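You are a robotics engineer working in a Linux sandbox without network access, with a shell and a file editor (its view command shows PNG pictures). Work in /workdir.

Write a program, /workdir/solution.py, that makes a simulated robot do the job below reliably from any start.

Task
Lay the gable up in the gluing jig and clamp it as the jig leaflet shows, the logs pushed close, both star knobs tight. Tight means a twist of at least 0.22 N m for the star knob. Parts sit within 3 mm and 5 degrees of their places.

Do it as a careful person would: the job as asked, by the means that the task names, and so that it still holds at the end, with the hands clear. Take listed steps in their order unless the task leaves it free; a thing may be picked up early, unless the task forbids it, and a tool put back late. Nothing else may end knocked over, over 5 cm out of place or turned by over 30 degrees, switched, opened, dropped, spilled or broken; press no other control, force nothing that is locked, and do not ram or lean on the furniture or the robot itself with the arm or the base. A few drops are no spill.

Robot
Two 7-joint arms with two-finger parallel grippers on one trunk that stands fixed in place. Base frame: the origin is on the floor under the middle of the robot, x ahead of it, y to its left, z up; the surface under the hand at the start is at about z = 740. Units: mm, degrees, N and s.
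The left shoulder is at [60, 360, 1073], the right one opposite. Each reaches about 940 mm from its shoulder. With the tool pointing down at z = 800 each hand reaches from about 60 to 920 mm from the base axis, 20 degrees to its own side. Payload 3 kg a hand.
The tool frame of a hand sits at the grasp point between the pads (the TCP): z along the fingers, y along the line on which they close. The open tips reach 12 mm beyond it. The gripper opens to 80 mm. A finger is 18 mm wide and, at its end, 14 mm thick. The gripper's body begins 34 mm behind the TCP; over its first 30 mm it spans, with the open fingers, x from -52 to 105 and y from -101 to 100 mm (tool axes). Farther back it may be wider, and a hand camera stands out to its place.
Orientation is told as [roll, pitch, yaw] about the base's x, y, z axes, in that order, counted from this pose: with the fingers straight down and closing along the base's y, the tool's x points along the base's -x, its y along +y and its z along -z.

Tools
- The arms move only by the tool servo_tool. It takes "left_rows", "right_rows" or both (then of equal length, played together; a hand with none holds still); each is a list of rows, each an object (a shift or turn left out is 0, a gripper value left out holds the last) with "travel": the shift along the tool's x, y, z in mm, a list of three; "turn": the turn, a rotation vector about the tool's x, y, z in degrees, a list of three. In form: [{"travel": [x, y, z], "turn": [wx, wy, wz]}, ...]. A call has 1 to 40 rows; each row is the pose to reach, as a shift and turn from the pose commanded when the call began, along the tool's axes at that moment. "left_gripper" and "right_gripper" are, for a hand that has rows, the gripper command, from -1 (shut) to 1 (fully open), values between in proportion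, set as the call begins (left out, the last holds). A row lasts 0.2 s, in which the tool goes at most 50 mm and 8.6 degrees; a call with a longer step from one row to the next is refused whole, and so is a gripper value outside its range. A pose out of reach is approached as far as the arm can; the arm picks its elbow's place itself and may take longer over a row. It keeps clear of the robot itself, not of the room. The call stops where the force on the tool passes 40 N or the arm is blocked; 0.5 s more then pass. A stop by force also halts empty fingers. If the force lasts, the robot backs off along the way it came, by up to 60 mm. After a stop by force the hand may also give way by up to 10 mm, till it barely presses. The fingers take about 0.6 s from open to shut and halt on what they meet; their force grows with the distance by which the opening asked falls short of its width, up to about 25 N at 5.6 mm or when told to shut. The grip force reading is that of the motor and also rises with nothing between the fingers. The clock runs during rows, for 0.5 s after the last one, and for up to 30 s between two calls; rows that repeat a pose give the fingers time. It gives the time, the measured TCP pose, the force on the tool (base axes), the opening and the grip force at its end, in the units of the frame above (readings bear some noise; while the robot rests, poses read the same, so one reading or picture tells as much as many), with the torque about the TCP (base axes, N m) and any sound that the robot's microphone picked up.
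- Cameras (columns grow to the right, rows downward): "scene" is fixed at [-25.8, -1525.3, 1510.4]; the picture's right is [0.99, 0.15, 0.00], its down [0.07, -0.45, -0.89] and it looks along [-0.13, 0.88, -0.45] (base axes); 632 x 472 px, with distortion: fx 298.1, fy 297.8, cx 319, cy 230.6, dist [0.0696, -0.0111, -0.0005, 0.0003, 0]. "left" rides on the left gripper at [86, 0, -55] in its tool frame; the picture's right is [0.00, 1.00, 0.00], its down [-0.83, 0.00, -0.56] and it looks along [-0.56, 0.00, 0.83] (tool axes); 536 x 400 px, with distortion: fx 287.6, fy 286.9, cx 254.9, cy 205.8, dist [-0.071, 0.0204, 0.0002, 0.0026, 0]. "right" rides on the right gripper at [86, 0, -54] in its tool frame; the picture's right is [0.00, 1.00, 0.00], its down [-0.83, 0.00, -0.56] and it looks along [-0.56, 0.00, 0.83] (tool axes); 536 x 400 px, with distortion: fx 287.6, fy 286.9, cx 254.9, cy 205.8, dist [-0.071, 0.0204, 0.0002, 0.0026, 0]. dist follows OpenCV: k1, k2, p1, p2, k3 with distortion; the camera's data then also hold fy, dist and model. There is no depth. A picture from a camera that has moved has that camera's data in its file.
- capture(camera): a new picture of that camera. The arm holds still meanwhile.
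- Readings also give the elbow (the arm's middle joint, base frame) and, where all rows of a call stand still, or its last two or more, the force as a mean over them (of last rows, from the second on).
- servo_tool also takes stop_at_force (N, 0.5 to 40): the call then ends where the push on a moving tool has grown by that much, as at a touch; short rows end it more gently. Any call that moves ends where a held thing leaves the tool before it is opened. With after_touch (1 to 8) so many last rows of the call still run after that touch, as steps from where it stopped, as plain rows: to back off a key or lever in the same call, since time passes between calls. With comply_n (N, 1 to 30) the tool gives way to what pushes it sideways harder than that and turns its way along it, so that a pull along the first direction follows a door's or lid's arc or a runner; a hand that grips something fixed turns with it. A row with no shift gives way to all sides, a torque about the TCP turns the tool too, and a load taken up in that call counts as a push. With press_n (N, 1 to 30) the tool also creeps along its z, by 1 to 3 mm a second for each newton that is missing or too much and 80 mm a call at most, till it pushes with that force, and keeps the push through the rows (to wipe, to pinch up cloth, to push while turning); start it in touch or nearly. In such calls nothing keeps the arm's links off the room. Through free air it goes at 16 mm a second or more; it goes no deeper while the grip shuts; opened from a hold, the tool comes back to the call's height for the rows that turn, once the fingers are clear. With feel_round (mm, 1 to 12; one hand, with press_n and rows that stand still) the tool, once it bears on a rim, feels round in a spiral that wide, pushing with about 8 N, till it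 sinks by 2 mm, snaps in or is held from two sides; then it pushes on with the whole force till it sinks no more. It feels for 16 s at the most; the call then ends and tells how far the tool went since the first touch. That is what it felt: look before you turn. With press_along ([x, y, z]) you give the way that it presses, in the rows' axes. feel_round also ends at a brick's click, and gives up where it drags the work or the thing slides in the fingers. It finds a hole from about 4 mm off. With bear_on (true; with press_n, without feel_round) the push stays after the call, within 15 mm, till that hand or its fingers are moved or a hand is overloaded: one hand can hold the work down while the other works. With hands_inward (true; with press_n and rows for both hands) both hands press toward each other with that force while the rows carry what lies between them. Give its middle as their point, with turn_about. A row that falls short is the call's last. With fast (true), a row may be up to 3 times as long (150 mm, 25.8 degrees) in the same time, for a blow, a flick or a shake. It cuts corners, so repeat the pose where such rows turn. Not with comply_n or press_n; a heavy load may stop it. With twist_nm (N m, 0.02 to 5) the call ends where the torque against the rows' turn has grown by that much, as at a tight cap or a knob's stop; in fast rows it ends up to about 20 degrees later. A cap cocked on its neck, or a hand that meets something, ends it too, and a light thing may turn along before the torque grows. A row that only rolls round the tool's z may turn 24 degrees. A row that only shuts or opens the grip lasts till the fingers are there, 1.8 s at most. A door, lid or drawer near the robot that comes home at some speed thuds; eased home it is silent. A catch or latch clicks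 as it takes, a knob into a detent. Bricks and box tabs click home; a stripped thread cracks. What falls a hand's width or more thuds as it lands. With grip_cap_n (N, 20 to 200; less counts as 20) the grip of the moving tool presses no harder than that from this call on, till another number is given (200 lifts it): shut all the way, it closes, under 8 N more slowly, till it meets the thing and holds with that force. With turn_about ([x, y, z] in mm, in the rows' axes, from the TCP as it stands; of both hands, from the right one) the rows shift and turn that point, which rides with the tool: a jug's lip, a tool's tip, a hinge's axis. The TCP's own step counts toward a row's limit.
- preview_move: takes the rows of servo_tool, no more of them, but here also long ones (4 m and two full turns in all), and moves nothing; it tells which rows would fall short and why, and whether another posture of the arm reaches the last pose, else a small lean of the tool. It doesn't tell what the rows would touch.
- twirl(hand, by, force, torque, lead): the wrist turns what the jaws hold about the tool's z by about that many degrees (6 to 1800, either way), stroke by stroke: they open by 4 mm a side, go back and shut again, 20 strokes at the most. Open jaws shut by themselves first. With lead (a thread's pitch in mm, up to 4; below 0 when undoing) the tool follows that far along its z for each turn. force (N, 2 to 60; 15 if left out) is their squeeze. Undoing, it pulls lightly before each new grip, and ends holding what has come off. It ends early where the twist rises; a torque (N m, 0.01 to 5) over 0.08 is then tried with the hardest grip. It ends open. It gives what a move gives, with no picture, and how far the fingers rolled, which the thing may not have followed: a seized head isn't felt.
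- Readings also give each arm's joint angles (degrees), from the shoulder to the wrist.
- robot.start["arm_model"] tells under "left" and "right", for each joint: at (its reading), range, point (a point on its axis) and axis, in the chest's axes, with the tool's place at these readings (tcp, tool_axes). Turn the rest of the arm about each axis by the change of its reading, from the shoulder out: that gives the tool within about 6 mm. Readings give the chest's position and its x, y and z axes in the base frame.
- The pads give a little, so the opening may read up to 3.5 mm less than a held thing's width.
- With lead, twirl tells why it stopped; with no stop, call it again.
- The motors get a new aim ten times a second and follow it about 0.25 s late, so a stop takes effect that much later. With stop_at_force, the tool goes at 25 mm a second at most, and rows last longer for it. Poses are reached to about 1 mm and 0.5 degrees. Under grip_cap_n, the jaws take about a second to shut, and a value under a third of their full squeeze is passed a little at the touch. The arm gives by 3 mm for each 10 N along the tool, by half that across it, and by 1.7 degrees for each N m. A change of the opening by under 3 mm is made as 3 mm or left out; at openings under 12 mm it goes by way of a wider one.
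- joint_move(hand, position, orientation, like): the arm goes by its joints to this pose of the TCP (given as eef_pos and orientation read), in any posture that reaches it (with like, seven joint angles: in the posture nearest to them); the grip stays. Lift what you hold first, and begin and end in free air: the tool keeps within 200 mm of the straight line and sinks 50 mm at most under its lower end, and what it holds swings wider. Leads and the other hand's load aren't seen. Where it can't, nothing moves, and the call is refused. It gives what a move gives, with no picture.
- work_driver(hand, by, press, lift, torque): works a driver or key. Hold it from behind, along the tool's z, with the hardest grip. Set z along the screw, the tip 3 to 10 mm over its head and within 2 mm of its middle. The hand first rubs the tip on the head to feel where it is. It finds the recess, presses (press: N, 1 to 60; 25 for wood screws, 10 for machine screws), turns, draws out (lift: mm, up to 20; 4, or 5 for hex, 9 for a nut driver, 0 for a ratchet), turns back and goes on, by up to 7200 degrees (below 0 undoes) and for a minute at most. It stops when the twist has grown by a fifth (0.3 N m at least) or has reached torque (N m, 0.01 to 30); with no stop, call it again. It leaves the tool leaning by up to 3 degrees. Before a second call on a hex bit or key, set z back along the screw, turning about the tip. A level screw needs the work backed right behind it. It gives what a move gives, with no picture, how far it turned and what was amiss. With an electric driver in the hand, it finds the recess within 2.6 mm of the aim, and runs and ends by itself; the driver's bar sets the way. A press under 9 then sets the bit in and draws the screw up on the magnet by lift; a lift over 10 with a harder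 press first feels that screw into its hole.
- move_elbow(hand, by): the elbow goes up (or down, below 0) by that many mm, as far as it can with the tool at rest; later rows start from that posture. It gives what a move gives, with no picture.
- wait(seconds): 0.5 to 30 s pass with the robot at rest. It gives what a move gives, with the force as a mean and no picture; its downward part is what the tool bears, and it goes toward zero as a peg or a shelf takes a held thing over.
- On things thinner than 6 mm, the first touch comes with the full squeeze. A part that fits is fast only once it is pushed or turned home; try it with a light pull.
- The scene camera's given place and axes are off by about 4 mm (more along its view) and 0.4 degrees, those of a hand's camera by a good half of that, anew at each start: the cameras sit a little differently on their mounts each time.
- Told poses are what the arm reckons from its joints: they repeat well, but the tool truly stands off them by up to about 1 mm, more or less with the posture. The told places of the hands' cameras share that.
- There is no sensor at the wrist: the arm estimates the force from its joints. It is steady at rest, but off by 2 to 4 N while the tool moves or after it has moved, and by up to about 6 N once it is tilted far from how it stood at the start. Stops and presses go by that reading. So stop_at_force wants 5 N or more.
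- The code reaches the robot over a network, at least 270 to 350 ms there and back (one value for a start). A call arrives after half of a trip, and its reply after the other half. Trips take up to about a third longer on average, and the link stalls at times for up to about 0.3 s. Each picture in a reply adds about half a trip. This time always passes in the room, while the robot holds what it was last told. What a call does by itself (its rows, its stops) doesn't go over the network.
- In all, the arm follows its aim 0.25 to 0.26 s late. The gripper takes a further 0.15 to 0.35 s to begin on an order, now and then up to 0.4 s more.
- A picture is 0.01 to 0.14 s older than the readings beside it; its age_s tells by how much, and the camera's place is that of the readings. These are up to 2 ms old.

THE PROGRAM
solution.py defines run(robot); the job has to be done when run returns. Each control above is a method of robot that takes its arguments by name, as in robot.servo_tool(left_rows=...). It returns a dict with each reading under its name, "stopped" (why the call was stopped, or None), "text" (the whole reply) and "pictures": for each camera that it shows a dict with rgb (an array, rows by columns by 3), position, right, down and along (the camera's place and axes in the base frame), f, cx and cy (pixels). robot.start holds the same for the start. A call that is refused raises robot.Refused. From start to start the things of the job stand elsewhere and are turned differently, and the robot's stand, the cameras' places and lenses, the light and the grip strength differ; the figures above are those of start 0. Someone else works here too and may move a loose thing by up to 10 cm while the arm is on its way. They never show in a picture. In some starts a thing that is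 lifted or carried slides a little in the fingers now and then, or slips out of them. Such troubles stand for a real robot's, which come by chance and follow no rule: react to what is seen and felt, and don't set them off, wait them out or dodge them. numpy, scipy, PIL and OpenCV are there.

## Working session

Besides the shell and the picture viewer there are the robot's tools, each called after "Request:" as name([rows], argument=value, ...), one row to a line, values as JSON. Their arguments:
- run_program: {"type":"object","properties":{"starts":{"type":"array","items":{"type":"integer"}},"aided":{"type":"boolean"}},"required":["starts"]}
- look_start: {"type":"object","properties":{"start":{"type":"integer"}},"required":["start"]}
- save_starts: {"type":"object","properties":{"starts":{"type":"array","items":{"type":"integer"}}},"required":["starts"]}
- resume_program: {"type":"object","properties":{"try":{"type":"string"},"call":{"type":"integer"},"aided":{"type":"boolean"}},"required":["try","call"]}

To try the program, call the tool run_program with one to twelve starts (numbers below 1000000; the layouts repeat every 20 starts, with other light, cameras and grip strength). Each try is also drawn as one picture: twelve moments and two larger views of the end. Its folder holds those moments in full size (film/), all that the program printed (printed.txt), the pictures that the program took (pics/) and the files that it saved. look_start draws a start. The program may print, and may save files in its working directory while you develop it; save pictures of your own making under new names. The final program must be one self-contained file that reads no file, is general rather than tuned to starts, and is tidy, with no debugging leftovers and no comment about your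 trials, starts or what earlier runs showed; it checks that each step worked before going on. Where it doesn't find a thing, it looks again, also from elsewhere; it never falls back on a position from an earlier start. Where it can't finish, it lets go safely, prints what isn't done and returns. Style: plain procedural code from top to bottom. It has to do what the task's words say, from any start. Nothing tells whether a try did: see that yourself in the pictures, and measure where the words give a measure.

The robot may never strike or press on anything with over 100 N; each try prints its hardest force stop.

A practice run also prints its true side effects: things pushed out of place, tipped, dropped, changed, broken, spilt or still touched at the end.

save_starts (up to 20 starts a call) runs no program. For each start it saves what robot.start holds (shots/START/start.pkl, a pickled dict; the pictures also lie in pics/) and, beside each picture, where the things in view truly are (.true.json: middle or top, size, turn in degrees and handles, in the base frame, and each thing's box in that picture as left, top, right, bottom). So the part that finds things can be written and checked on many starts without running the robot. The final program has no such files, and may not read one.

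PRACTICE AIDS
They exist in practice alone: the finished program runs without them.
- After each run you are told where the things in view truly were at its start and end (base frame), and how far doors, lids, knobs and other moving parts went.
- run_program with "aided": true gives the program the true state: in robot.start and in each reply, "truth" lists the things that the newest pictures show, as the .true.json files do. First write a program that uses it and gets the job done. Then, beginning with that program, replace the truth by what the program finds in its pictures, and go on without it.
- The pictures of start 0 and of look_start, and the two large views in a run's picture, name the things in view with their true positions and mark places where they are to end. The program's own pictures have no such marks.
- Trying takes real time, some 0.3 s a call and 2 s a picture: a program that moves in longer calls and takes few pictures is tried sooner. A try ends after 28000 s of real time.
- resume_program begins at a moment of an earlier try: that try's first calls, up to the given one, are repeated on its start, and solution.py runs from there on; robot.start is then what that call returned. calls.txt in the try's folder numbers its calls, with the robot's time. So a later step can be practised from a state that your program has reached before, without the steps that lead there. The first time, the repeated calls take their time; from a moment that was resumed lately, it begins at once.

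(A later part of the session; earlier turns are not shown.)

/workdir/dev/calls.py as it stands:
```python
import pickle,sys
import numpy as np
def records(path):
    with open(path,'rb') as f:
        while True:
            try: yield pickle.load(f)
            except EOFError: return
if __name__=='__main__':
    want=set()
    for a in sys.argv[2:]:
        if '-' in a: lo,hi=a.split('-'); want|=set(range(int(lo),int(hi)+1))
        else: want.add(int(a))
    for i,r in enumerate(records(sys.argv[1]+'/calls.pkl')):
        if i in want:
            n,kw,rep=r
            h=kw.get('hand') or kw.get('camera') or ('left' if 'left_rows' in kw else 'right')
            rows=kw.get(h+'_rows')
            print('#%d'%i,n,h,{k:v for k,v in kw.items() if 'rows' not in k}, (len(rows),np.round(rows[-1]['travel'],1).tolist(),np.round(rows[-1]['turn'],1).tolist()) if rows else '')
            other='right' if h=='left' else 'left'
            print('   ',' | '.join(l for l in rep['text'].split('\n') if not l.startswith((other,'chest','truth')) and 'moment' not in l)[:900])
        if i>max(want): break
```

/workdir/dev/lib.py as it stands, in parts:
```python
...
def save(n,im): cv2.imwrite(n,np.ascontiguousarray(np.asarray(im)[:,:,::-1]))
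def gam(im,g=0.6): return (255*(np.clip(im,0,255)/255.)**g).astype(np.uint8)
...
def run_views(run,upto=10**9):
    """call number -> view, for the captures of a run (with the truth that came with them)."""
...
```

```bash
cd /workdir; cat dev/debug.py dev/x_drop.py dev/lib.py; for r in 171; do echo "=== $r"; cat runs/016_start$r/printed.txt; cat runs/016_start$r/trace.txt | cut -c1-220 | tail -80; done
```

```text
# ======================= DEBUG =======================
import pickle, time, functools
_LOG = []
def _six(p): return np.round(np.r_[p[:3,3],Rotation.from_matrix(p[:3,:3]).as_euler('xyz',degrees=True)],1).tolist()
def _say(*a):
    with open('trace.txt','a') as f: print('%4.0f #%d'%(job.reply['t'],len(_LOG)),*[np.round(x,1).tolist() if isinstance(x,np.ndarray) else (round(float(x),2) if isinstance(x,(float,np.floating)) else x) for x in a],file=f)
class _Rec:
    def __init__(s,r): s.r=r; s.start=r.start; s.Refused=r.Refused
    def __getattr__(s,n):
        def f(**kw):
            r=getattr(s.r,n)(**kw); _LOG.append(n)
            with open('calls.pkl','ab') as fh: pickle.dump((n,kw,dict(r)),fh)
            if r.get('stopped') or n=='twirl':
                h=kw.get('hand') or ('left' if 'left_rows' in kw else 'right')
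                _say('   stop',n,r[h+'_eef_pos'],'F',r[h+'_contact_force'],'w',r[h+'_gripper_width'],(r.get('stopped') or '')[:110],[l for l in r['text'].split('\n') if l.startswith(('stops','fingers','sound','heard'))])
            elif 'out of reach' in r.get('text',''): _say('   SHORT',[l for l in r['text'].split('\n') if 'out of reach' in l])
            elif 'sound' in r.get('text',''): _say('   sound',[l for l in r['text'].split('\n') if 'sound' in l])
            if r.get('truth'): job.truth=r['truth']
            return r
        return f
def _tr(kind):
    return [(t['centre'],t['yaw'],t['tilt']) for t in getattr(job,'truth',[]) if all(w in t['name'] for w in kind.split()) and 'size' in t and 'leaflet' not in t['name']]
def _wrap(name,after):
    g=globals()[name]
    def f(*a,**k):
        try: r=g(*a,**k)
        except Mishap as e:
            if not hasattr(e,'said'): e.said=1; _say('MISHAP in',name,e)
            raise
        after(r,*a); return r
    globals()[name]=f
_wrap('find_jig',lambda r,h:_say('jig',_six(job.jig)))
_wrap('calibrate',lambda r,h:_say('cal',h,_six(job.jig),_six(job.mount[h])))
_wrap('find_parts',lambda r,*a:_say('  loose',' | '.join('%s %s %.2f'%(p.kind.split()[0],np.round(_six(p.pose)).astype(int).tolist(),p.score) for p in job.loose).replace(', ',',')))
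_wrap('look_closer',lambda r,h,p:_say('closer',p.kind,_six(p.pose),p.score,_tr(p.kind)))
_wrap('plan_grasp',lambda r,p,*a:_say('grasp',p.kind,r.hand,r.aim,'open',r.opening,'cost',r.cost,'shallow'*bool(r.shallow)) if len(a)>1 and r else None)
_wrap('take',lambda r,s:_say('TOOK',job.held.kind,_six(job.held.pose),'w',job.held.width))
_wrap('look_at_held',lambda r,h:_say('held',_six(job.held.pose),'world',_six(r['tool']@job.held.pose),_tr(job.held.kind)))
_wrap('follow_jig',lambda r,*a:_say('  jig',_six(job.jig),_tr('jig')))
_wrap('misplacement',lambda r,v,s:_say('CHECK',STEPS[s][0],*r))
_wrap('thread_on',lambda r,h,s,a:_say('thread',r,told_aim(h),a))
_wrap('set_aside',lambda r,h:_say('ASIDE',[(p.kind,_six(p.pose),round(p.score,2)) for p in job.loose[-1:]]))
_wrap('plan_drag',lambda r,p:_say('DRAG',p.kind,*r))
_wrap('unwind',lambda r,h:_say('UNWOUND',job.reply[h+'_joint angles']))
_wrap('push_again',lambda r,h,s:_say('PUSHED AGAIN',s))
_wrap('tighten_again',lambda r,h,s:_say('TIGHTENED AGAIN',s))
for _n in ('put','check','recover','do_next_step'): _wrap(_n,lambda *a:None)
_bf=best_fit
def best_fit(views,kind,starts,*a,**k):
    r=_bf(views,kind,starts,*a,**k)
    if len(views)==1: _say('     fit',kind,len(starts),r.score,'moved',r.pose[:3,3]-starts[0][:3,3])
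    return r
_run=run
def run(robot):
    with open('calls.pkl','wb') as fh: pickle.dump(dict(robot.start),fh)
    open('trace.txt','w').close()
    _run(_Rec(robot)); _say('END cpu',time.process_time())
_bring=bring_over
_dropped=set()
def bring_over(hand,step):
    rng=np.random.default_rng(int(abs(job.robot.start['left_eef_pos'][0]*10+job.jig_tint['left']*1e5))+step)
    aim=aim_for(hand,step)
    if aim is not None and step not in _dropped and rng.random()<(0.5 if step<4 else 0.75):
        _dropped.add(step)
        a,b=(np.r_[p[:2],TRAVEL_Z,p[3:]] for p in (job.aim[hand],aim))
        n=rows_between(a,b,40,7); f=rng.uniform(0,0.9)
        glide(hand,a,a+f*(b-a))
        kind,job.held=job.held.kind,None
        play(hand,[a+min(f+k/n,1)*(b-a) for k in (1,2,3,3)],80)
        _say('TESTDROP',kind,job.aim[hand])
        raise Mishap('test drop of the '+kind)
    return _bring(hand,step)
_srch=search
def search(kind):
    r=_srch(kind); _say('SEARCHED',kind,[(_six(p.pose),round(float(p.score),2)) for p in r],_tr(kind)); return r
import glob,pickle,sys,os
import numpy as np, cv2
for _f in sorted(glob.glob('/workdir/src/[0-8]*.py')):
    exec(compile(open(_f).read(),_f,'exec'))
if 'job' not in globals(): job=SimpleNamespace()
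job.mount={'left':np.eye(4),'right':np.eye(4)}
def load(n): return pickle.load(open(n,'rb'))
def save(n,im): cv2.imwrite(n,np.ascontiguousarray(np.asarray(im)[:,:,::-1]))
def gam(im,g=0.6): return (255*(np.clip(im,0,255)/255.)**g).astype(np.uint8)
def V(path,hand=None):
    p=load(path); hand=hand or ('right' if 'right' in os.path.basename(path) else 'left')
    v=make_view(p,hand,tool_frame(p['tool']),p['width']); v['truth']=p.get('truth'); v['name']=path; return v
def draw(view,items,scale=2,crop=None,others=(),g=0.6):
    im=cv2.resize(gam(view['image'],g),None,fx=scale,fy=scale,interpolation=cv2.INTER_CUBIC)
    for kind,pose in items:
        idx=visible_edges(view,kind,pose,others)
        for u in project(view,apply(pose,SHAPES[kind]['points'][idx])):
            u=(u+.5)*scale-.5; cv2.circle(im,(int(round(u[0])),int(round(u[1]))),0 if scale<3 else 1,(0,255,0),-1)
    if crop:
        u=(project(view,items[0][1][:3,3])+.5)*scale-.5; im=cv2.getRectSubPix(im,crop,(float(round(u[0])),float(round(u[1]))))
    return im[::-1,::-1].copy()
def six(p): return np.round(np.r_[p[:3,3],Rotation.from_matrix(p[:3,:3]).as_euler('xyz',degrees=True)],2)
np.set_printoptions(suppress=True,linewidth=200)
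sys.path.insert(0,'/workdir/dev')
from calls import records
def run_views(run,upto=10**9):
    """call number -> view, for the captures of a run (with the truth that came with them)."""
    out={}
    for i,r in enumerate(records(run+'/calls.pkl')):
        if i>upto: break
        if i==0: job.reply=r; continue
        n,kw,rep=r
        if n=='capture':
            h=kw['camera']; v=make_view(rep['pictures'][h],h,tool_frame(told_aim(h)),opening_of(h)); v['truth']=rep.get('truth'); v['name']=(run,i); out[i]=v
        elif 'left_eef_pos' in rep: job.reply=rep
    return out
def run_state(run):
    import re
    job.jig_level={}
    for l in open(run+'/trace.txt'):
        m=re.search(r' cal (\w+) (\[.*?\]) (\[.*?\])',l)
        if m:
            j,mt=eval(m[2]),eval(m[3]); job.mount[m[1]]=frame(mt[:3],mt[3:]); job.jig=frame(j[:3],j[3:]); job.jig_level[m[1]]=j[2]
    job.table_z=np.mean(list(job.jig_level.values()))-21
    job.bench=np.r_[job.jig[:2,3]-[150,0],job.table_z]
    job.boards, job.pegs, job.loose, job.placed = {}, [], [], {}
    job.failed_grasps, job.doubted, job.drags, job.no_leaflet = [], [], 0, np.zeros(1520,bool)
def run_setup(run,upto=10**9):
    vs=run_views(run,upto); run_state(run); job.jig_tint={}
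    for h in SIDE:
        cal=[v for i,v in sorted(vs.items()) if v['hand']==h and 4<i<=21][:4]
        job.jig_tint[h]=tint(cal,'jig',job.jig,[.9,.9,0])
    return vs
KINDS=LOGS[::-1]+CLAMP_PARTS
def load_set(f):
    d=load(f)
    for v in d['views']: v['image']=v['image'].astype(np.float32)
    job.mount=d['mount']; job.jig=d['jig']; job.table_z=d['table_z']; job.jig_tint=d['tint']
    job.bench=np.r_[job.jig[:2,3]-[150,0],job.table_z]
    job.boards,job.pegs,job.loose,job.placed,job.doubted,job.failed_grasps={},[],[],{},[],[]
    parts=[]; job.drags, job.no_leaflet = 0, np.zeros(1520,bool)
    for t in d['truth']:
        k=[k for k in KINDS if all(w in t['name'] for w in k.split())]
        if not k or 'size' not in t: continue
        k=k[0]; c=np.array(t['centre'],float)
        st=[s for s,(n,p) in enumerate(STEPS) if n==k and np.linalg.norm((job.jig@p)[:3,3]-c)<4]
        if st: job.placed[st[0]]=STEPS[st[0]][1]; continue
        n=0
        for v in d['views']:
            if in_picture(v,project(v,c),15) and not any(hidden_by(pl,c[None],camera_of(v)[:3,3])[0] for pl in v['fingers']): n+=1
        parts.append(SimpleNamespace(kind=k,centre=c,yaw=t['yaw'],tilt=t['tilt'],nviews=n))
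    return d['views'],parts
=== 171
Setback: test drop of the lower log
Setback: the lower log had to be drawn clear first
Setback: the lower log had to be drawn clear first
Not done: lower log, eaves log, spacer, spacer, bar, bar, washer, washer, knob, knob
 159 #66 CHECK upper log [0.1, -0.1, -0.1] -0.0 0.63
 159 #66 SEARCHED lower log [([446.3, 381.1, 756.9, 0.1, -0.1, -69.7], 0.82)] [([446.0, 381.0, 756.0], -70.0, 0)]
 164 #68      fit lower log 1 0.84 moved [0.1, -0.8, -0.3]
 164 #68 grasp lower log left [442.9, 390.2, 765.0, 0.1, -0.1, -69.7] open 33.5 cost 1.4 
 173 #72 TOOK lower log [-10.0, 0.0, 7.6, -180.0, 0.1, -180.0] w 18.6
 178 #74 TESTDROP lower log [499.4, 31.9, 845.1, -0.0, 0.1, -87.4]
 178 #74 MISHAP in put test drop of the lower log
 191 #82   loose eaves [576,271,757,0,0,-90] 0.80 | lower [725,80,752,118,-4,-92] 0.42
 191 #82 SEARCHED lower log [([725.4, 80.5, 752.0, 118.5, -4.3, -91.5], 0.42)] [([442.0, 68.0, 755.0], -99.0, 91)]
 191 #82 DRAG lower log left [722.4, 80.5, 781.3, 0.0, 0.0, -1.5] [-30.0, 0.0, 0.0]
 203 #84    stop servo_tool [723.6, 79.8, 796.9] F [0.3, -1.1, 0.4] w 0.0 stopped in row 5 (left hand): the force on the tool changed by as much as was asked; the commanded pose now li []
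 210 #86 MISHAP in take the lower log had to be drawn clear first
 225 #96   loose eaves [575,271,758,0,0,-90] 0.78 | lower [726,80,750,120,-4,-91] 0.40
 225 #96 SEARCHED lower log [([726.5, 80.3, 750.4, 119.5, -3.7, -91.0], 0.4)] [([442.0, 68.0, 755.0], -99.0, 91)]
 225 #96 DRAG lower log left [723.5, 80.3, 778.9, 0.0, 0.0, -1.0] [-30.0, 0.0, 0.0]
 237 #98    stop servo_tool [723.9, 80.6, 795.4] F [-2.5, -2.2, 0.2] w 0.0 stopped in row 4 (left hand): the force on the tool changed by as much as was asked; the commanded pose now li []
 244 #100 MISHAP in take the lower log had to be drawn clear first
 260 #110   loose eaves [575,271,757,0,0,-90] 0.81
 281 #118   loose eaves [575,271,757,0,0,-90] 0.81 | lower [442,68,756,-90,-3,81] 0.65 | washer [571,-250,750,0,0,0] 0.81 | knob [633,-359,757,-7,30,-48] 0.28
 281 #118 SEARCHED lower log [([442.4, 67.5, 755.9, -90.2, -3.1, 81.0], 0.65)] [([442.0, 68.0, 755.0], -99.0, 91)]
 310 #123 closer lower log [441.7, 66.9, 755.6, -90.4, -3.7, 81.1] 0.52 [([442.0, 68.0, 755.0], -99.0, 91)]
 310 #123 grasp lower log right [435.3, 27.0, 761.0, -0.4, -3.7, 81.1] open 28.0 cost 16.7 
 316 #125      fit lower log 1 0.81 moved [0.5, 1.0, 0.2]
 316 #125 grasp lower log right [435.9, 28.2, 760.1, -0.2, -3.7, 81.1] open 28.0 cost 16.7 
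 324 #129 TOOK lower log [-39.8, 0.0, 8.4, 90.0, -0.0, 180.0] w 13.7
 328 #131    stop servo_tool [440.0, -188.4, 767.4] F [0.6, -1.1, -0.2] w 13.7 stopped in row 11 (right hand): the force on the tool changed by as much as was asked; the commanded pose now  []
 336 #135    stop servo_tool [462.4, -148.9, 781.0] F [-3.8, -1.8, 0.1] w 55.1 stopped in row 3 (right hand): the force on the tool changed by as much as was asked; the commanded pose now l []
 350 #141   loose lower [441,-148,755,-95,5,90] 0.60
 350 #141 ASIDE [('lower log', [441.4, -147.5, 755.4, -95.3, 4.9, 90.0], np.float64(0.6))]
 350 #141 SEARCHED lower log [([441.4, -147.5, 755.4, -95.3, 4.9, 90.0], 0.6)] [([440.0, -148.0, 756.0], -90.0, 90)]
 358 #145 closer lower log [440.2, -148.0, 756.5, -90.9, 5.3, 89.9] 0.44 [([440.0, -148.0, 756.0], -90.0, 90)]
 358 #145 grasp lower log right [440.0, -187.1, 768.2, -0.9, 5.3, 89.9] open 28.0 cost 16.45 
 364 #147      fit lower log 1 0.83 moved [0.1, -0.2, -0.6]
 364 #147 grasp lower log right [440.4, -187.4, 767.3, -0.7, 4.6, 90.1] open 28.0 cost 16.42 
 373 #151 TOOK lower log [-39.6, 0.0, 8.6, 90.0, -0.2, 180.0] w 13.7
 376 #153    stop servo_tool [440.3, -187.5, 767.8] F [0.3, 0.2, 1.3] w 13.7 stopped in row 11 (right hand): the force on the tool changed by as much as was asked; the commanded pose now  []
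 383 #157    stop servo_tool [462.4, -149.4, 781.8] F [-3.6, -2.4, 1.4] w 55.1 stopped in row 3 (right hand): the force on the tool changed by as much as was asked; the commanded pose now l []
 398 #163   loose lower [441,-147,755,-95,5,90] 0.68
 398 #163 ASIDE [('lower log', [441.3, -147.1, 755.0, -95.1, 4.7, 90.3], np.float64(0.68))]
 398 #163 SEARCHED lower log [([441.3, -147.1, 755.0, -95.1, 4.7, 90.3], 0.68)] [([440.0, -148.0, 755.0], -90.0, 90)]
 405 #167 closer lower log [439.9, -146.9, 756.6, -90.9, 5.4, 90.1] 0.48 [([440.0, -148.0, 755.0], -90.0, 90)]
 405 #167 grasp lower log right [439.8, -185.9, 768.3, -0.9, 5.4, 90.1] open 28.0 cost 16.45 
 411 #169      fit lower log 1 0.83 moved [0.3, -0.8, -0.6]
 411 #169 grasp lower log right [440.4, -186.6, 766.7, -0.7, 4.4, 90.3] open 28.0 cost 16.42 
 420 #173 TOOK lower log [-39.6, 0.0, 8.3, 90.0, -0.1, 180.0] w 13.7
 423 #175    stop servo_tool [439.9, -188.0, 767.0] F [-0.2, -0.7, -1.3] w 13.7 stopped in row 11 (right hand): the force on the tool changed by as much as was asked; the commanded pose now  []
 431 #179    stop servo_tool [462.4, -148.1, 780.1] F [-3.1, -3.1, 1.4] w 55.1 stopped in row 4 (right hand): the force on the tool changed by as much as was asked; the commanded pose now l []
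 446 #185   loose lower [441,-147,755,-96,5,90] 0.61
 446 #185 ASIDE [('lower log', [441.0, -147.3, 755.2, -95.6, 4.7, 90.2], np.float64(0.61))]
 446 #185 SEARCHED lower log [([441.0, -147.3, 755.2, -95.6, 4.7, 90.2], 0.61)] [([440.0, -148.0, 755.0], -90.0, 90)]
 453 #189 closer lower log [439.8, -147.2, 756.5, -91.1, 5.3, 89.9] 0.45 [([440.0, -148.0, 755.0], -90.0, 90)]
 453 #189 grasp lower log right [439.6, -186.3, 768.1, -1.1, 5.3, 89.9] open 28.0 cost 16.45 
 459 #191      fit lower log 1 0.84 moved [0.1, -0.5, -0.6]
 459 #191 grasp lower log right [440.0, -186.9, 766.9, -0.9, 4.6, 90.2] open 28.0 cost 16.43 
 468 #195 TOOK lower log [-40.1, 0.0, 8.5, 90.0, 0.0, 180.0] w 13.7
 471 #197    stop servo_tool [439.5, -187.8, 767.5] F [0.7, 0.1, 0.8] w 13.7 stopped in row 11 (right hand): the force on the tool changed by as much as was asked; the commanded pose now  []
 479 #201    stop servo_tool [462.3, -148.1, 779.7] F [-4.7, -1.6, 2.4] w 55.1 stopped in row 4 (right hand): the force on the tool changed by as much as was asked; the commanded pose now l []
 494 #207   loose lower [441,-147,755,-96,5,90] 0.66
 494 #207 ASIDE [('lower log', [440.8, -147.1, 755.2, -95.7, 4.8, 89.8], np.float64(0.66))]
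 494 #207 SEARCHED lower log [([440.8, -147.1, 755.2, -95.7, 4.8, 89.8], 0.66)] [([439.0, -148.0, 755.0], -90.0, 90)]
 501 #211 closer lower log [439.6, -147.1, 756.6, -90.9, 5.3, 89.6] 0.51 [([439.0, -148.0, 755.0], -90.0, 90)]
 501 #211 grasp lower log right [439.2, -186.1, 768.3, -0.9, 5.3, 89.6] open 28.0 cost 16.45 
 508 #213      fit lower log 1 0.84 moved [0.2, -0.5, -0.4]
 508 #213 grasp lower log right [439.7, -186.5, 767.0, -0.7, 4.6, 89.9] open 28.0 cost 16.42 
 516 #217 TOOK lower log [-39.5, 0.0, 8.1, 90.0, -0.2, 180.0] w 13.7
 519 #219    stop servo_tool [439.6, -187.9, 767.0] F [0.3, -1.7, 0.5] w 13.7 stopped in row 11 (right hand): the force on the tool changed by as much as was asked; the commanded pose now  []
 527 #223    stop servo_tool [462.5, -147.9, 778.6] F [-3.1, -0.2, -1.0] w 55.5 stopped in row 5 (right hand): the force on the tool changed by as much as was asked; the commanded pose now l []
 542 #229   loose lower [441,-148,755,-96,5,90] 0.67
 542 #229 ASIDE [('lower log', [440.9, -147.8, 755.1, -95.5, 4.7, 90.1], np.float64(0.67))]
 542 #229 SEARCHED lower log [([440.9, -147.8, 755.1, -95.5, 4.7, 90.1], 0.67)] [([440.0, -148.0, 756.0], -90.0, 90)]
 550 #233 closer lower log [439.6, -147.5, 756.3, -90.8, 5.1, 89.9] 0.42 [([440.0, -148.0, 756.0], -90.0, 90)]
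 550 #233 grasp lower log right [439.4, -186.6, 767.8, -0.8, 5.1, 89.9] open 28.0 cost 16.44 
 556 #235      fit lower log 1 0.83 moved [0.4, -0.4, -0.5]
 556 #235 grasp lower log right [439.9, -186.9, 766.4, -0.5, 4.4, 90.2] open 28.0 cost 16.42 
 565 #239 TOOK lower log [-40.2, 0.0, 8.1, 90.0, -0.2, 180.0] w 13.7
 567 #241    stop servo_tool [439.9, -189.1, 766.4] F [0.6, 0.5, -0.4] w 13.7 stopped in row 11 (right hand): the force on the tool changed by as much as was asked; the commanded pose now  []
 576 #245    stop servo_tool [462.6, -147.5, 778.5] F [-5.0, -1.7, 1.9] w 55.1 stopped in row 5 (right hand): the force on the tool changed by as much as was asked; the commanded pose now l []
 590 #251   loose lower [434,-148,748,0,0,-94] 0.55
 590 #251 ASIDE [('lower log', [433.6, -148.3, 748.0, -0.0, 0.0, -94.2], np.float64(0.55))]
 598 #252 END cpu 66.34
```

```bash
cd /workdir; grep -h "slipped" runs/*/printed.txt | sort | uniq -c; echo; for r in runs/*; do n=$(grep -c slipped $r/printed.txt); m=$(grep -c "no longer where" $r/printed.txt); echo -n "$(basename $r):$n/$m "; done; echo; for r in 172; do echo "=== $r"; cat runs/016_start$r/printed.txt; grep -v "     fit\|  jig\|   stop\|CHECK\| held " runs/016_start$r/trace.txt | cut -c1-200 | tail -60; done
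```

```text
      2 Setback: the eaves log slipped out of the fingers
      2 Setback: the lower log slipped out of the fingers
      3 Setback: the peak log slipped out of the fingers
      1 Trying again: the lower log slipped out of the fingers
      1 Trying again: the peak log slipped out of the fingers

002_start1:/ 003_start0:0/0 004_start9:0/0 005_start9:0/0 006_start9:0/0 007_start9:0/0 008_start0:0/0 008_start18:0/0 008_start23:0/0 008_start24:0/0 008_start32:0/0 008_start33:0/0 008_start34:0/0 008_start36:0/0 009_start100:0/0 009_start104:0/0 009_start105:1/6 009_start109:0/0 009_start111:0/0 009_start116:1/10 010_start123:1/0 010_start125:0/0 010_start126:0/1 010_start128:0/0 010_start133:0/0 010_start134:0/0 010_start136:0/4 010_start139:0/3 011_start136:0/0 012_start136:0/0 013_start136:0/0 014_start125:0/0 015_start141:0/1 015_start142:0/0 015_start145:0/1 015_start147:2/0 015_start150:0/0 015_start152:0/0 015_start155:0/0 015_start156:0/0 015_start157:0/0 015_start158:4/0 016_start160:0/0 016_start163:0/4 016_start171:0/0 016_start172:0/0 016_start174:0/2 016_start179:0/0 
=== 172
Setback: test drop of the lower log
Setback: test drop of the spacer
Setback: test drop of the spacer
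Setback: the spacer was not found
Setback: the spacer was not found
Setback: test drop of the bar
Setback: test drop of the bar
Setback: the bar was not found
Setback: the bar was not found
Setback: the bar was not found
Setback: the bar was not found
Setback: the bar was not found
Setback: the bar was not found
Setback: the bar was not found
Setback: the bar was not found
Not done: bar, washer, washer, knob, knob
1262 #540   loose washer [620,-215,760,0,0,0] 0.90 | washer [620,-145,760,0,0,0] 0.88 | knob [745,-344,760,0,0,33] 0.68 | knob [632,-393,752,0,0,-90] 0.65
1278 #548   loose washer [620,-215,760,0,0,0] 0.90 | washer [620,-145,760,0,0,0] 0.88 | knob [745,-344,760,0,0,33] 0.68 | knob [632,-393,752,0,0,-90] 0.65
1299 #557   loose washer [620,-215,760,0,0,0] 0.90 | washer [620,-145,760,0,0,0] 0.88 | knob [745,-344,760,0,0,33] 0.68 | knob [632,-393,752,0,0,-90] 0.65
1318 #566   loose washer [620,-215,760,0,0,0] 0.90 | washer [620,-145,760,0,0,0] 0.88 | knob [745,-344,760,0,0,33] 0.68 | knob [632,-393,752,0,0,-90] 0.65
1318 #566 MISHAP in take the bar was not found
1333 #574   loose washer [620,-215,760,0,0,0] 0.90 | washer [620,-145,760,0,0,-1] 0.89 | knob [745,-344,760,0,0,34] 0.69 | knob [632,-393,752,0,0,-90] 0.68
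1356 #582   loose washer [620,-215,760,0,0,0] 0.90 | washer [620,-145,760,0,0,-1] 0.89 | knob [745,-344,760,0,0,34] 0.69 | knob [632,-393,752,0,0,-90] 0.68
1377 #591   loose washer [620,-215,760,0,0,0] 0.90 | washer [620,-145,760,0,0,-1] 0.89 | knob [745,-344,760,0,0,34] 0.69 | knob [632,-393,752,0,0,-90] 0.68
1397 #600   loose washer [620,-215,760,0,0,0] 0.90 | washer [620,-145,760,0,0,-1] 0.89 | knob [745,-344,760,0,0,34] 0.69 | knob [632,-393,752,0,0,-90] 0.68
1412 #608   loose washer [620,-215,760,0,0,0] 0.90 | washer [620,-145,760,0,0,-1] 0.89 | knob [745,-344,760,0,0,34] 0.69 | knob [632,-393,752,0,0,-90] 0.68
1428 #616   loose washer [620,-215,760,0,0,0] 0.90 | washer [620,-145,760,0,0,-1] 0.89 | knob [745,-344,760,0,0,34] 0.69 | knob [632,-393,752,0,0,-90] 0.68
1450 #625   loose washer [620,-215,760,0,0,0] 0.90 | washer [620,-145,760,0,0,-1] 0.89 | knob [745,-344,760,0,0,34] 0.69 | knob [632,-393,752,0,0,-90] 0.68
1469 #634   loose washer [620,-215,760,0,0,0] 0.90 | washer [620,-145,760,0,0,-1] 0.89 | knob [745,-344,760,0,0,34] 0.69 | knob [632,-393,752,0,0,-90] 0.68
1469 #634 MISHAP in take the bar was not found
1484 #642   loose washer [620,-215,760,0,0,0] 0.88 | washer [620,-145,760,0,0,0] 0.87 | knob [745,-344,761,0,0,33] 0.67 | knob [631,-392,752,0,0,-90] 0.64
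1507 #650   loose washer [620,-215,760,0,0,0] 0.88 | washer [620,-145,760,0,0,0] 0.87 | knob [745,-344,761,0,0,33] 0.67 | knob [631,-392,752,0,0,-90] 0.64
1528 #659   loose washer [620,-215,760,0,0,0] 0.88 | washer [620,-145,760,0,0,0] 0.87 | knob [745,-344,761,0,0,33] 0.67 | knob [631,-392,752,0,0,-90] 0.64
1548 #668   loose washer [620,-215,760,0,0,0] 0.88 | washer [620,-145,760,0,0,0] 0.87 | knob [745,-344,761,0,0,33] 0.67 | knob [631,-392,752,0,0,-90] 0.64
1563 #676   loose washer [620,-215,760,0,0,0] 0.88 | washer [620,-145,760,0,0,0] 0.87 | knob [745,-344,761,0,0,33] 0.67 | knob [631,-392,752,0,0,-90] 0.64
1579 #684   loose washer [620,-215,760,0,0,0] 0.88 | washer [620,-145,760,0,0,0] 0.87 | knob [745,-344,761,0,0,33] 0.67 | knob [631,-392,752,0,0,-90] 0.64
1600 #693   loose washer [620,-215,760,0,0,0] 0.88 | washer [620,-145,760,0,0,0] 0.87 | knob [745,-344,761,0,0,33] 0.67 | knob [631,-392,752,0,0,-90] 0.64
1618 #702   loose washer [620,-215,760,0,0,0] 0.88 | washer [620,-145,760,0,0,0] 0.87 | knob [745,-344,761,0,0,33] 0.67 | knob [631,-392,752,0,0,-90] 0.64
1618 #702 MISHAP in take the bar was not found
1634 #710   loose washer [620,-215,760,0,0,0] 0.89 | washer [620,-145,760,0,0,0] 0.87 | knob [745,-344,760,0,0,34] 0.68 | knob [632,-392,752,0,0,-90] 0.64
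1657 #718   loose washer [620,-215,760,0,0,0] 0.89 | washer [620,-145,760,0,0,0] 0.87 | knob [745,-344,760,0,0,34] 0.68 | knob [632,-392,752,0,0,-90] 0.64
1678 #727   loose washer [620,-215,760,0,0,0] 0.89 | washer [620,-145,760,0,0,0] 0.87 | knob [745,-344,760,0,0,34] 0.68 | knob [632,-392,752,0,0,-90] 0.64
1700 #736   loose washer [620,-215,760,0,0,0] 0.89 | washer [620,-145,760,0,0,0] 0.87 | knob [745,-344,760,0,0,34] 0.68 | knob [632,-392,752,0,0,-90] 0.64
1717 #744   loose washer [620,-215,760,0,0,0] 0.89 | washer [620,-145,760,0,0,0] 0.87 | knob [745,-344,760,0,0,34] 0.68 | knob [632,-392,752,0,0,-90] 0.64
1732 #752   loose washer [620,-215,760,0,0,0] 0.89 | washer [620,-145,760,0,0,0] 0.87 | knob [745,-344,760,0,0,34] 0.68 | knob [632,-392,752,0,0,-90] 0.64
1753 #761   loose washer [620,-215,760,0,0,0] 0.89 | washer [620,-145,760,0,0,0] 0.87 | knob [745,-344,760,0,0,34] 0.68 | knob [632,-392,752,0,0,-90] 0.64
1771 #770   loose washer [620,-215,760,0,0,0] 0.89 | washer [620,-145,760,0,0,0] 0.87 | knob [745,-344,760,0,0,34] 0.68 | knob [632,-392,752,0,0,-90] 0.64
1771 #770 MISHAP in take the bar was not found
1786 #778   loose washer [620,-215,760,0,0,0] 0.90 | washer [620,-145,760,0,0,0] 0.88 | knob [745,-344,760,0,0,34] 0.69 | knob [632,-392,752,0,0,-90] 0.64
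1809 #786   loose washer [620,-215,760,0,0,0] 0.90 | washer [620,-145,760,0,0,0] 0.88 | knob [745,-344,760,0,0,34] 0.69 | knob [632,-392,752,0,0,-90] 0.64
1830 #795   loose washer [620,-215,760,0,0,0] 0.90 | washer [620,-145,760,0,0,0] 0.88 | knob [745,-344,760,0,0,34] 0.69 | knob [632,-392,752,0,0,-90] 0.64
1850 #804   loose washer [620,-215,760,0,0,0] 0.90 | washer [620,-145,760,0,0,0] 0.88 | knob [745,-344,760,0,0,34] 0.69 | knob [632,-392,752,0,0,-90] 0.64
1867 #812   loose washer [620,-215,760,0,0,0] 0.90 | washer [620,-145,760,0,0,0] 0.88 | knob [745,-344,760,0,0,34] 0.69 | knob [632,-392,752,0,0,-90] 0.64
1882 #820   loose washer [620,-215,760,0,0,0] 0.90 | washer [620,-145,760,0,0,0] 0.88 | knob [745,-344,760,0,0,34] 0.69 | knob [632,-392,752,0,0,-90] 0.64
1904 #829   loose washer [620,-215,760,0,0,0] 0.90 | washer [620,-145,760,0,0,0] 0.88 | knob [745,-344,760,0,0,34] 0.69 | knob [632,-392,752,0,0,-90] 0.64
1922 #838   loose washer [620,-215,760,0,0,0] 0.90 | washer [620,-145,760,0,0,0] 0.88 | knob [745,-344,760,0,0,34] 0.69 | knob [632,-392,752,0,0,-90] 0.64
1922 #838 MISHAP in take the bar was not found
1938 #846   loose washer [620,-215,760,0,0,0] 0.90 | washer [620,-145,760,0,0,0] 0.88 | knob [745,-344,760,0,0,33] 0.70 | knob [632,-393,752,0,0,-90] 0.65
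1962 #854   loose washer [620,-215,760,0,0,0] 0.90 | washer [620,-145,760,0,0,0] 0.88 | knob [745,-344,760,0,0,33] 0.70 | knob [632,-393,752,0,0,-90] 0.65
1981 #863   loose washer [620,-215,760,0,0,0] 0.90 | washer [620,-145,760,0,0,0] 0.88 | knob [745,-344,760,0,0,33] 0.70 | knob [632,-393,752,0,0,-90] 0.65
2001 #872   loose washer [620,-215,760,0,0,0] 0.90 | washer [620,-145,760,0,0,0] 0.88 | knob [745,-344,760,0,0,33] 0.70 | knob [632,-393,752,0,0,-90] 0.65
2016 #880   loose washer [620,-215,760,0,0,0] 0.90 | washer [620,-145,760,0,0,0] 0.88 | knob [745,-344,760,0,0,33] 0.70 | knob [632,-393,752,0,0,-90] 0.65
2031 #888   loose washer [620,-215,760,0,0,0] 0.90 | washer [620,-145,760,0,0,0] 0.88 | knob [745,-344,760,0,0,33] 0.70 | knob [632,-393,752,0,0,-90] 0.65
2053 #897   loose washer [620,-215,760,0,0,0] 0.90 | washer [620,-145,760,0,0,0] 0.88 | knob [745,-344,760,0,0,33] 0.70 | knob [632,-393,752,0,0,-90] 0.65
2074 #906   loose washer [620,-215,760,0,0,0] 0.90 | washer [620,-145,760,0,0,0] 0.88 | knob [745,-344,760,0,0,33] 0.70 | knob [632,-393,752,0,0,-90] 0.65
2074 #906 MISHAP in take the bar was not found
2092 #914   loose washer [620,-215,760,0,0,0] 0.88 | washer [620,-145,760,0,0,0] 0.87 | knob [745,-344,760,0,0,33] 0.70 | knob [632,-392,752,0,0,-30] 0.64
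2116 #922   loose washer [620,-215,760,0,0,0] 0.88 | washer [620,-145,760,0,0,0] 0.87 | knob [745,-344,760,0,0,33] 0.70 | knob [632,-392,752,0,0,-30] 0.64
2138 #931   loose washer [620,-215,760,0,0,0] 0.88 | washer [620,-145,760,0,0,0] 0.87 | knob [745,-344,760,0,0,33] 0.70 | knob [632,-392,752,0,0,-30] 0.64
2160 #940   loose washer [620,-215,760,0,0,0] 0.88 | washer [620,-145,760,0,0,0] 0.87 | knob [745,-344,760,0,0,33] 0.70 | knob [632,-392,752,0,0,-30] 0.64
2176 #948   loose washer [620,-215,760,0,0,0] 0.88 | washer [620,-145,760,0,0,0] 0.87 | knob [745,-344,760,0,0,33] 0.70 | knob [632,-392,752,0,0,-30] 0.64
2191 #956   loose washer [620,-215,760,0,0,0] 0.88 | washer [620,-145,760,0,0,0] 0.87 | knob [745,-344,760,0,0,33] 0.70 | knob [632,-392,752,0,0,-30] 0.64
2212 #965   loose washer [620,-215,760,0,0,0] 0.88 | washer [620,-145,760,0,0,0] 0.87 | knob [745,-344,760,0,0,33] 0.70 | knob [632,-392,752,0,0,-30] 0.64
2231 #974   loose washer [620,-215,760,0,0,0] 0.88 | washer [620,-145,760,0,0,0] 0.87 | knob [745,-344,760,0,0,33] 0.70 | knob [632,-392,752,0,0,-30] 0.64
2231 #974 MISHAP in take the bar was not found
2237 #975 END cpu 357.62grep: runs/002_start1/printed.txt: No such file or directory
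grep: runs/002_start1/printed.txt: No such file or directory
```

```bash
cd /workdir; for r in 172 179 174 160 163; do echo "=== $r"; grep "TESTDROP\|SEARCHED\|MISHAP\|DRAG\|ASIDE" runs/016_start$r/trace.txt | grep -A3 "TESTDROP\|MISHAP\|DRAG" | grep -v "test drop\|^--" | cut -c1-170 | awk '{k=$3" "$4" "$5" "$6" "$7" "$8" "$9; if(k!=p) print; p=k}' | sed 's/np.float64//g; s/, /,/g' | head -34; done
```

```text
=== 172
 180 #74 TESTDROP lower log [546.0,134.4,845.0,-0.1,0.1,-90.1]
 194 #82 SEARCHED lower log [([533.6,179.9,769.0,-0.1,-0.0,-88.6],0.71)] [([534.0,179.0,768.0],-89.0,0)]
 240 #101 SEARCHED eaves log [([629.3,355.3,757.9,0.0,0.1,-97.5],0.69)] [([631.0,354.0,756.0],-98.0,0)]
 301 #129 SEARCHED spacer [([494.1,-302.2,757.3,0.0,0.0,0.3],0.89),([718.7,-185.1,757.8,0.0,0.0,1.0],0.8)] [([494.0,-302.0,756.0],-166.0,0),([719.0,-18
 330 #137 TESTDROP spacer [584.9,-115.7,845.0,0.1,-11.9,21.9]
 342 #145 SEARCHED spacer [([552.6,-164.8,757.6,0.0,0.0,-0.4],0.87),([718.5,-185.1,758.1,0.0,0.0,0.7],0.79)] [([553.0,-165.0,756.0],-165.0,0),([719.0,-
 390 #161 SEARCHED spacer [([718.5,-185.1,758.1,0.0,0.0,0.7],0.79)] [([696.0,105.0,768.0],-134.0,0),([719.0,-185.0,756.0],-106.0,0)]
 415 #170 TESTDROP spacer [696.2,36.9,845.0,0.1,0.0,30.0]
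 564 #238 MISHAP in take the spacer was not found
 760 #322 SEARCHED spacer [([707.9,-0.9,769.7,-0.0,-0.0,136.0],0.78)] [([696.0,105.0,768.0],-134.0,0),([708.0,-1.0,768.0],128.0,180)]
 799 #338 SEARCHED bar [([491.9,-172.0,755.8,-0.1,-0.1,-85.6],0.91),([434.9,-294.1,746.9,0.1,0.1,-88.4],0.82)] [([492.0,-172.0,755.0],-86.0,0),([435.0,
 820 #346 TESTDROP bar [653.9,68.3,844.9,-0.0,0.3,-9.8]
 838 #355 SEARCHED bar [([434.8,-294.2,746.9,0.1,0.0,-88.4],0.83)] [([584.0,36.0,781.0],-24.0,0),([435.0,-294.0,746.0],-89.0,0)]
 981 #420 SEARCHED bar [([583.0,36.0,782.8,0.1,0.0,-23.5],0.75)] [([583.0,36.0,781.0],-23.0,0),([628.0,105.0,781.0],0.0,0)]
1009 #429 TESTDROP bar [674.2,35.2,844.9,-0.0,0.1,0.0]
1167 #498 MISHAP in take the bar was not found
=== 179
 218 #93 TESTDROP eaves log [475.1,178.6,844.9,0.1,-0.0,-90.1]
 230 #101 SEARCHED eaves log [([491.3,206.4,770.5,-18.3,-6.0,-87.9],0.57)] [([491.0,206.0,769.0],-88.0,20)]
 299 #133 SEARCHED spacer [([414.4,-380.0,756.9,-0.0,0.0,0.2],0.85),([656.6,-284.6,753.8,0.2,31.8,-0.2],0.56)] [([415.0,-381.0,756.0],126.0,0),([657.0,
 325 #141 TESTDROP spacer [487.2,-204.9,845.1,0.1,0.0,17.6]
 335 #149 SEARCHED spacer [([656.7,-284.7,753.9,-22.0,24.5,-44.8],0.57)] [([454.0,-279.0,768.0],137.0,0),([657.0,-286.0,753.0],90.0,34)]
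 521 #236 MISHAP in take the spacer was not found
=== 174
 150 #59 TESTDROP upper log [476.2,119.8,844.9,-0.1,-0.2,-90.0]
 162 #67 SEARCHED upper log [([692.2,214.0,752.7,123.0,2.6,-88.4],0.36)] [([469.0,152.0,768.0],-82.0,0)]
 162 #67 DRAG upper log left [689.2,214.0,779.0,0.0,0.0,1.6] [-30.0,0.0,0.0]
 182 #71 MISHAP in take the upper log had to be drawn clear first
 198 #81 SEARCHED upper log [([696.2,213.9,754.2,123.4,3.8,-87.4],0.37)] [([469.0,152.0,768.0],-82.0,0)]
 198 #81 DRAG upper log left [693.2,213.9,781.6,0.0,0.0,2.6] [-30.0,0.0,0.0]
 218 #85 MISHAP in take the upper log had to be drawn clear first
 233 #95 SEARCHED upper log [([697.4,214.3,753.1,123.6,2.4,-88.4],0.39)] [([469.0,152.0,768.0],-82.0,0)]
 233 #95 DRAG upper log left [694.4,214.3,779.3,0.0,0.0,1.6] [-30.0,0.0,0.0]
 253 #99 MISHAP in take the upper log had to be drawn clear first
 269 #109 SEARCHED upper log [([701.0,217.6,752.5,123.5,-1.8,-91.3],0.37)] [([469.0,152.0,768.0],-82.0,0)]
 269 #109 DRAG upper log left [698.0,217.6,778.1,0.0,0.0,-1.3] [-30.0,0.0,0.0]
 290 #113 MISHAP in take the upper log had to be drawn clear first
 357 #140 SEARCHED upper log [([494.9,-14.7,772.9,113.3,-0.8,-0.4],0.35)] [([469.0,152.0,768.0],-82.0,0)]
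 374 #144 MISHAP in look_closer the upper log is no longer where it was
 506 #195 SEARCHED upper log [([468.7,151.9,768.3,-0.2,-0.0,-82.2],0.73)] [([469.0,152.0,768.0],-82.0,0)]
 546 #214 SEARCHED lower log [([376.8,392.8,755.7,0.0,0.0,-76.4],0.61)] [([377.0,393.0,756.0],-76.0,0)]
 564 #222 TESTDROP lower log [456.6,129.4,845.1,-0.1,-0.1,-89.9]
 594 #238 SEARCHED lower log [([456.0,117.5,768.2,0.2,-0.0,-92.3],0.79)] [([456.0,117.0,768.0],-92.0,0)]
 646 #257 SEARCHED eaves log [([499.9,417.8,756.5,-0.2,-0.1,93.1],0.66)] [([500.0,418.0,756.0],93.0,0)]
 653 #259 MISHAP in take the eaves log is no longer where it was
 668 #269 SEARCHED eaves log [([578.4,407.4,756.2,0.0,-0.1,93.1],0.58)] [([578.0,408.0,756.0],93.0,0)]
 733 #297 SEARCHED spacer [([602.3,-298.5,758.0,-0.1,-0.1,-0.6],0.72),([357.8,-124.3,754.3,-19.6,20.8,135.2],0.69)] [([358.0,-124.0,753.0],-30.0,29),([6
 761 #305 TESTDROP spacer [596.1,155.2,845.0,0.0,0.2,45.2]
 772 #313 SEARCHED spacer [([357.8,-124.1,753.7,18.8,21.3,-136.2],0.66)] [([358.0,-124.0,753.0],-30.0,29)]
 954 #400 MISHAP in take the spacer was not found
=== 160
  94 #36 TESTDROP peak log [571.5,279.4,845.1,0.2,-0.0,-109.0]
 108 #44 SEARCHED peak log [([566.8,321.3,757.3,0.1,-0.1,-108.5],0.68)] [([567.0,321.0,756.0],-108.0,0)]
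 158 #63 SEARCHED upper log [([689.8,313.4,757.6,0.3,-0.1,-89.9],0.64)] [([690.0,313.0,756.0],-90.0,0)]
 200 #82 SEARCHED lower log [([462.1,301.7,756.4,0.0,-0.0,-70.1],0.64)] [([462.0,302.0,756.0],-70.0,0)]
 218 #90 TESTDROP lower log [513.3,155.0,844.9,-0.1,-0.3,-81.0]
 232 #98 SEARCHED lower log [([495.4,193.3,761.7,87.3,-0.8,76.0],0.57)] [([495.0,193.0,759.0],-104.0,90)]
 290 #120 ASIDE [('lower log',[449.0,19.6,747.8,-0.2,-0.1,-89.8],(0.75))]
 290 #120 SEARCHED lower log [([449.0,19.6,747.8,-0.2,-0.1,-89.8],0.75)] [([449.0,20.0,747.0],-90.0,0)]
 446 #183 TESTDROP spacer [694.7,50.6,844.9,-0.1,0.2,29.9]
 459 #191 SEARCHED spacer [([435.9,-265.3,753.5,-25.5,24.5,132.6],0.75)] [([437.0,-265.0,753.0],2.0,35)]
 505 #204 MISHAP in put the right arm did not get there
 532 #215 ASIDE [('spacer',[467.3,18.2,747.9,0.0,0.0,0.5],(0.89))]
 532 #215 SEARCHED spacer [([467.3,18.2,747.9,0.0,0.0,0.5],0.89)] [([675.0,-4.0,768.0],-27.0,0),([468.0,18.0,747.0],-45.0,0)]
 699 #282 SEARCHED spacer [([674.6,-3.9,769.4,-0.0,0.0,0.7],0.8)] [([675.0,-4.0,768.0],-27.0,0)]
 716 #290 TESTDROP spacer [696.6,-14.0,844.9,-0.0,-0.0,30.2]
 871 #358 MISHAP in take the spacer was not found
=== 163
  89 #36 TESTDROP peak log [634.9,28.9,845.0,-0.0,0.0,-89.8]
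 101 #44 SEARCHED peak log [([678.6,105.6,771.3,89.5,-0.4,111.5],0.72)] [([678.0,106.0,771.0],-69.0,90)]
 155 #66 ASIDE [('peak log',[507.3,-32.0,747.0,0.1,0.0,-89.8],(0.81))]
 155 #66 SEARCHED peak log [([507.3,-32.0,747.0,0.1,0.0,-89.8],0.81)] [([507.0,-32.0,747.0],-90.0,0)]
 510 #216 TESTDROP bar [714.7,-88.1,845.0,-0.1,0.2,-7.1]
 521 #224 SEARCHED bar [([654.7,-109.2,781.9,56.3,11.3,-16.2],0.36)] [([678.0,6.0,781.0],0.0,0),([653.0,-113.0,779.0],-17.0,9)]
 544 #228 MISHAP in look_closer the bar is no longer where it was
 558 #236 SEARCHED bar [([654.5,-108.9,773.7,6.2,2.4,-22.2],0.45)] [([678.0,6.0,781.0],0.0,0),([653.0,-113.0,779.0],-17.0,9)]
 579 #240 MISHAP in look_closer the bar is no longer where it was
 733 #308 MISHAP in take the bar was not found
 846 #358 SEARCHED bar [([652.3,-116.1,772.5,3.3,3.1,-15.0],0.38)] [([678.0,6.0,781.0],0.0,0),([653.0,-113.0,779.0],-17.0,9)]
 890 #377 SEARCHED washer [([670.2,-315.1,758.2,0.0,0.0,-1.6],0.87),([670.1,-245.1,758.1,0.1,-0.0,-0.2],0.85)] [([670.0,-245.0,758.0],-90.0,0)]
 907 #385 TESTDROP washer [685.0,-173.7,845.0,0.0,0.1,12.2]
 918 #393 SEARCHED washer [([710.3,-283.3,750.1,0.0,0.0,-0.5],0.93),([669.7,-244.6,757.9,0.1,-0.0,-0.1],0.86)] [([670.0,-244.0,758.0],-82.0,0)]
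 970 #416 TESTDROP washer [703.3,-64.9,845.0,0.0,0.1,29.8]
 982 #424 SEARCHED washer [([704.6,-92.1,762.2,0.0,-0.0,0.0],0.96)] []
 982 #424 DRAG washer right [703.1,-94.7,775.7,0.0,0.0,90.0] [-15.0,-26.0,0.0]
1008 #428 MISHAP in take the washer had to be drawn clear first
1023 #438 SEARCHED washer [([693.1,-114.5,762.2,0.0,-0.0,0.3],0.95)] []
1065 #453 SEARCHED knob [([763.2,-309.1,759.1,0.1,-0.1,12.2],0.65),([817.4,-426.8,753.1,-3.7,35.1,-1.0],0.39)] [([763.0,-309.0,759.0],72.0,0),([816.0,-
1070 #455 MISHAP in take the knob is no longer where it was
1084 #465 SEARCHED knob [([703.8,-371.5,759.4,-0.0,-0.0,11.2],0.64),([817.2,-427.0,752.5,-5.3,34.6,-1.9],0.4)] [([704.0,-371.0,759.0],71.0,0),([816.0,-
1290 #482 SEARCHED knob [([817.2,-427.0,752.5,-5.3,34.6,-1.9],0.4)] [([703.0,5.0,801.0],15.0,0),([816.0,-426.0,753.0],115.0,39)]
1328 #500 ASIDE [('knob',[508.3,-35.5,751.0,-0.0,-0.0,-0.3],(0.62))]
1346 #508 TESTDROP knob [703.6,-64.4,844.9,-0.0,0.0,30.0]
1378 #524 SEARCHED knob [([812.6,-149.2,754.8,34.1,41.5,43.6],0.31)] [([703.0,5.0,801.0],15.0,0),([625.0,-33.0,794.0],-180.0,90)]
1404 #532 MISHAP in take the fingers met something beside the knob
1535 #584 SEARCHED knob [([839.0,183.2,754.7,0.7,36.1,160.3],0.28)] [([703.0,5.0,801.0],15.0,0),([625.0,-33.0,794.0],-180.0,90)]
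1535 #584 MISHAP in plan_drag the knob is out of reach
1583 #600 SEARCHED knob [([813.9,-149.5,753.7,31.7,42.5,40.4],0.29)] [([703.0,5.0,801.0],15.0,0),([625.0,-33.0,794.0],-180.0,90)]
1610 #608 MISHAP in take the fingers met something beside the knob
1800 #678 MISHAP in take the knob was not found
1838 #694 SEARCHED knob [([815.9,-150.7,753.0,32.8,41.5,42.0],0.31)] [([703.0,5.0,801.0],15.0,0),([625.0,-33.0,794.0],-180.0,90)]
1864 #702 MISHAP in take the fingers met something beside the knob
```

```bash
cd /workdir; cat dev/mkset.py dev/t_set.py; ls dev/set | wc -l; du -sh dev/set; ls dev
```

```text
exec(open('dev/lib.py').read())
import re
os.makedirs('dev/set',exist_ok=True)
for run in sys.argv[1:]:
    name=os.path.basename(run)
    if not os.path.exists(run+'/calls.pkl'): continue
    L=[int(re.search(r'#(\d+)',l)[1]) for l in open(run+'/trace.txt') if '  loose' in l]
    vs=run_setup(run,max(L)); ks=sorted(vs); seen=[]
    for n in L:
        idx=[k for k in ks if k<=n][-4:]
        if idx[-1]-idx[0]>8 or len({vs[k]['hand'] for k in idx})>1: continue
        views=[vs[k] for k in idx]
        T={}
        for v in views:
            for t in v['truth'] or []: T[(t['name'],tuple(t['centre']))]=t
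        key=(views[0]['hand'],tuple(np.round(views[0]['camera'][:2,3]/10)))
        if seen.count(key)>=1 or not T: continue
        seen.append(key)
        jg=[t for t in T.values() if 'gluing' in t['name']]
        J=frame((*jg[0]['centre'][:2],job.table_z+21),(0,0,jg[0]['yaw']+90)) if jg else job.jig
        for v in views: v['image']=v['image'].astype(np.float16)
        pickle.dump(dict(views=views,truth=list(T.values()),mount=dict(job.mount),jig=J,table_z=job.table_z,tint=job.jig_tint),open(f'dev/set/{name}_{n}.pkl','wb'))
    print(name,len(seen),flush=True)
exec(open('dev/lib.py').read())
import time
files=sorted(glob.glob('dev/set/*%s*.pkl'%(sys.argv[2] if len(sys.argv)>2 else '')))
for f in files[int(sys.argv[1])::2]:
    views,parts=load_set(f); t0=time.time()
    side=1 if views[0]['hand']=='left' else -1
    far=abs(np.mean([v['camera'][1,3] for v in views])-job.jig[1,3])>150
    if far: find_board(views,side)
    find_parts(views,(LOGS[::-1] if side>0 else CLAMP_PARTS) if far else KINDS); line=[]
    used=set()
    for p in job.loose:
        c=[q for q in parts if q.kind==p.kind and np.linalg.norm(q.centre-p.pose[:3,3])<12]
        if not c: line.append('FALSE %s %s %.2f'%(p.kind,np.round(six(p.pose)-np.r_[job.jig[:2,3],0,0,0,0]).astype(int).tolist(),p.score)); continue
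        q=c[0]; used.add(id(q)); e=np.linalg.norm(q.centre-p.pose[:3,3]); tl=min(q.tilt,180-q.tilt)
        dy=0 if SHAPES[p.kind]['round'] or tl>60 else abs(wrap(yaw_of(p.pose)-q.yaw))
        bad=e>3.5 or abs(tilt_of(p.pose)-tl)>8 or (dy>3 and q.tilt<90)
        if bad or p.score<FOUND[p.kind]+0.12: line.append('%s%s %.2f e%.1f T%d/%d Y%d n%d'%('BAD '*bool(bad),p.kind,p.score,e,tilt_of(p.pose),q.tilt,dy,q.nviews))
    for q in parts:
        if id(q) not in used and q.nviews>=2 and (not far or (q.kind in LOGS)==(side>0)): line.append('MISS %s %s T%d n%d'%(q.kind,(q.centre-np.r_[job.jig[:2,3],0]).tolist(),q.tilt,q.nviews))
    print(os.path.basename(f)[:-4],'far' if far else 'jig','%ds'%(time.time()-t0),len(used),' | '.join(line),flush=True)
85
419M	dev/set
a0.txt
a1.txt
base.py
build.py
calls.py
cam.py
debug.py
ed.py
inhand.pkl
lib.py
mkset.py
mot.py
mounts.pkl
o.png
set
set_found0.pkl
set_found1.pkl
spot0.pkl
spot1.pkl
t1.py
t2.py
t3.py
t_bare.py
t_cal.py
t_col.py
t_find.py
t_hyp.py
t_k.py
t_lab.py
t_lab2.py
t_m.py
t_parts.py
t_plan.py
t_plan2.py
t_prev.py
t_set.py
t_shape.py
t_slip.py
t_spot.py
t_x.py
x_drop.py
x_prev.py
x_tip.py
```

```bash
cd /workdir; export OMP_NUM_THREADS=1 OPENBLAS_NUM_THREADS=1; cat > /tmp/v1.py <<'E'
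import sys; sys.path.insert(0,'/workdir/dev')
from lib import *
rows=[]
for run,last in (('016_start172',437),('016_start174',67),('016_start174',365),('016_start179',200),('016_start160',298),('016_start163',524)):
    vs=run_views('runs/'+run,last)
    ks=sorted(vs)[-4:]
    print(run,ks)
    rows.append(np.hstack([cv2.resize(gam(vs[k]['image'])[::-1,::-1],None,fx=.85,fy=.85,interpolation=cv2.INTER_AREA) for k in ks]))
save('/tmp/a.png',np.vstack(rows[:3])); save('/tmp/b.png',np.vstack(rows[3:]))
E
python /tmp/v1.py
```

```text
016_start172 [423, 432, 434, 436]
016_start174 [61, 63, 65, 67]
016_start174 [357, 360, 362, 364]
016_start179 [193, 196, 198, 200]
016_start160 [292, 294, 296, 298]
016_start163 [518, 520, 522, 524]
```

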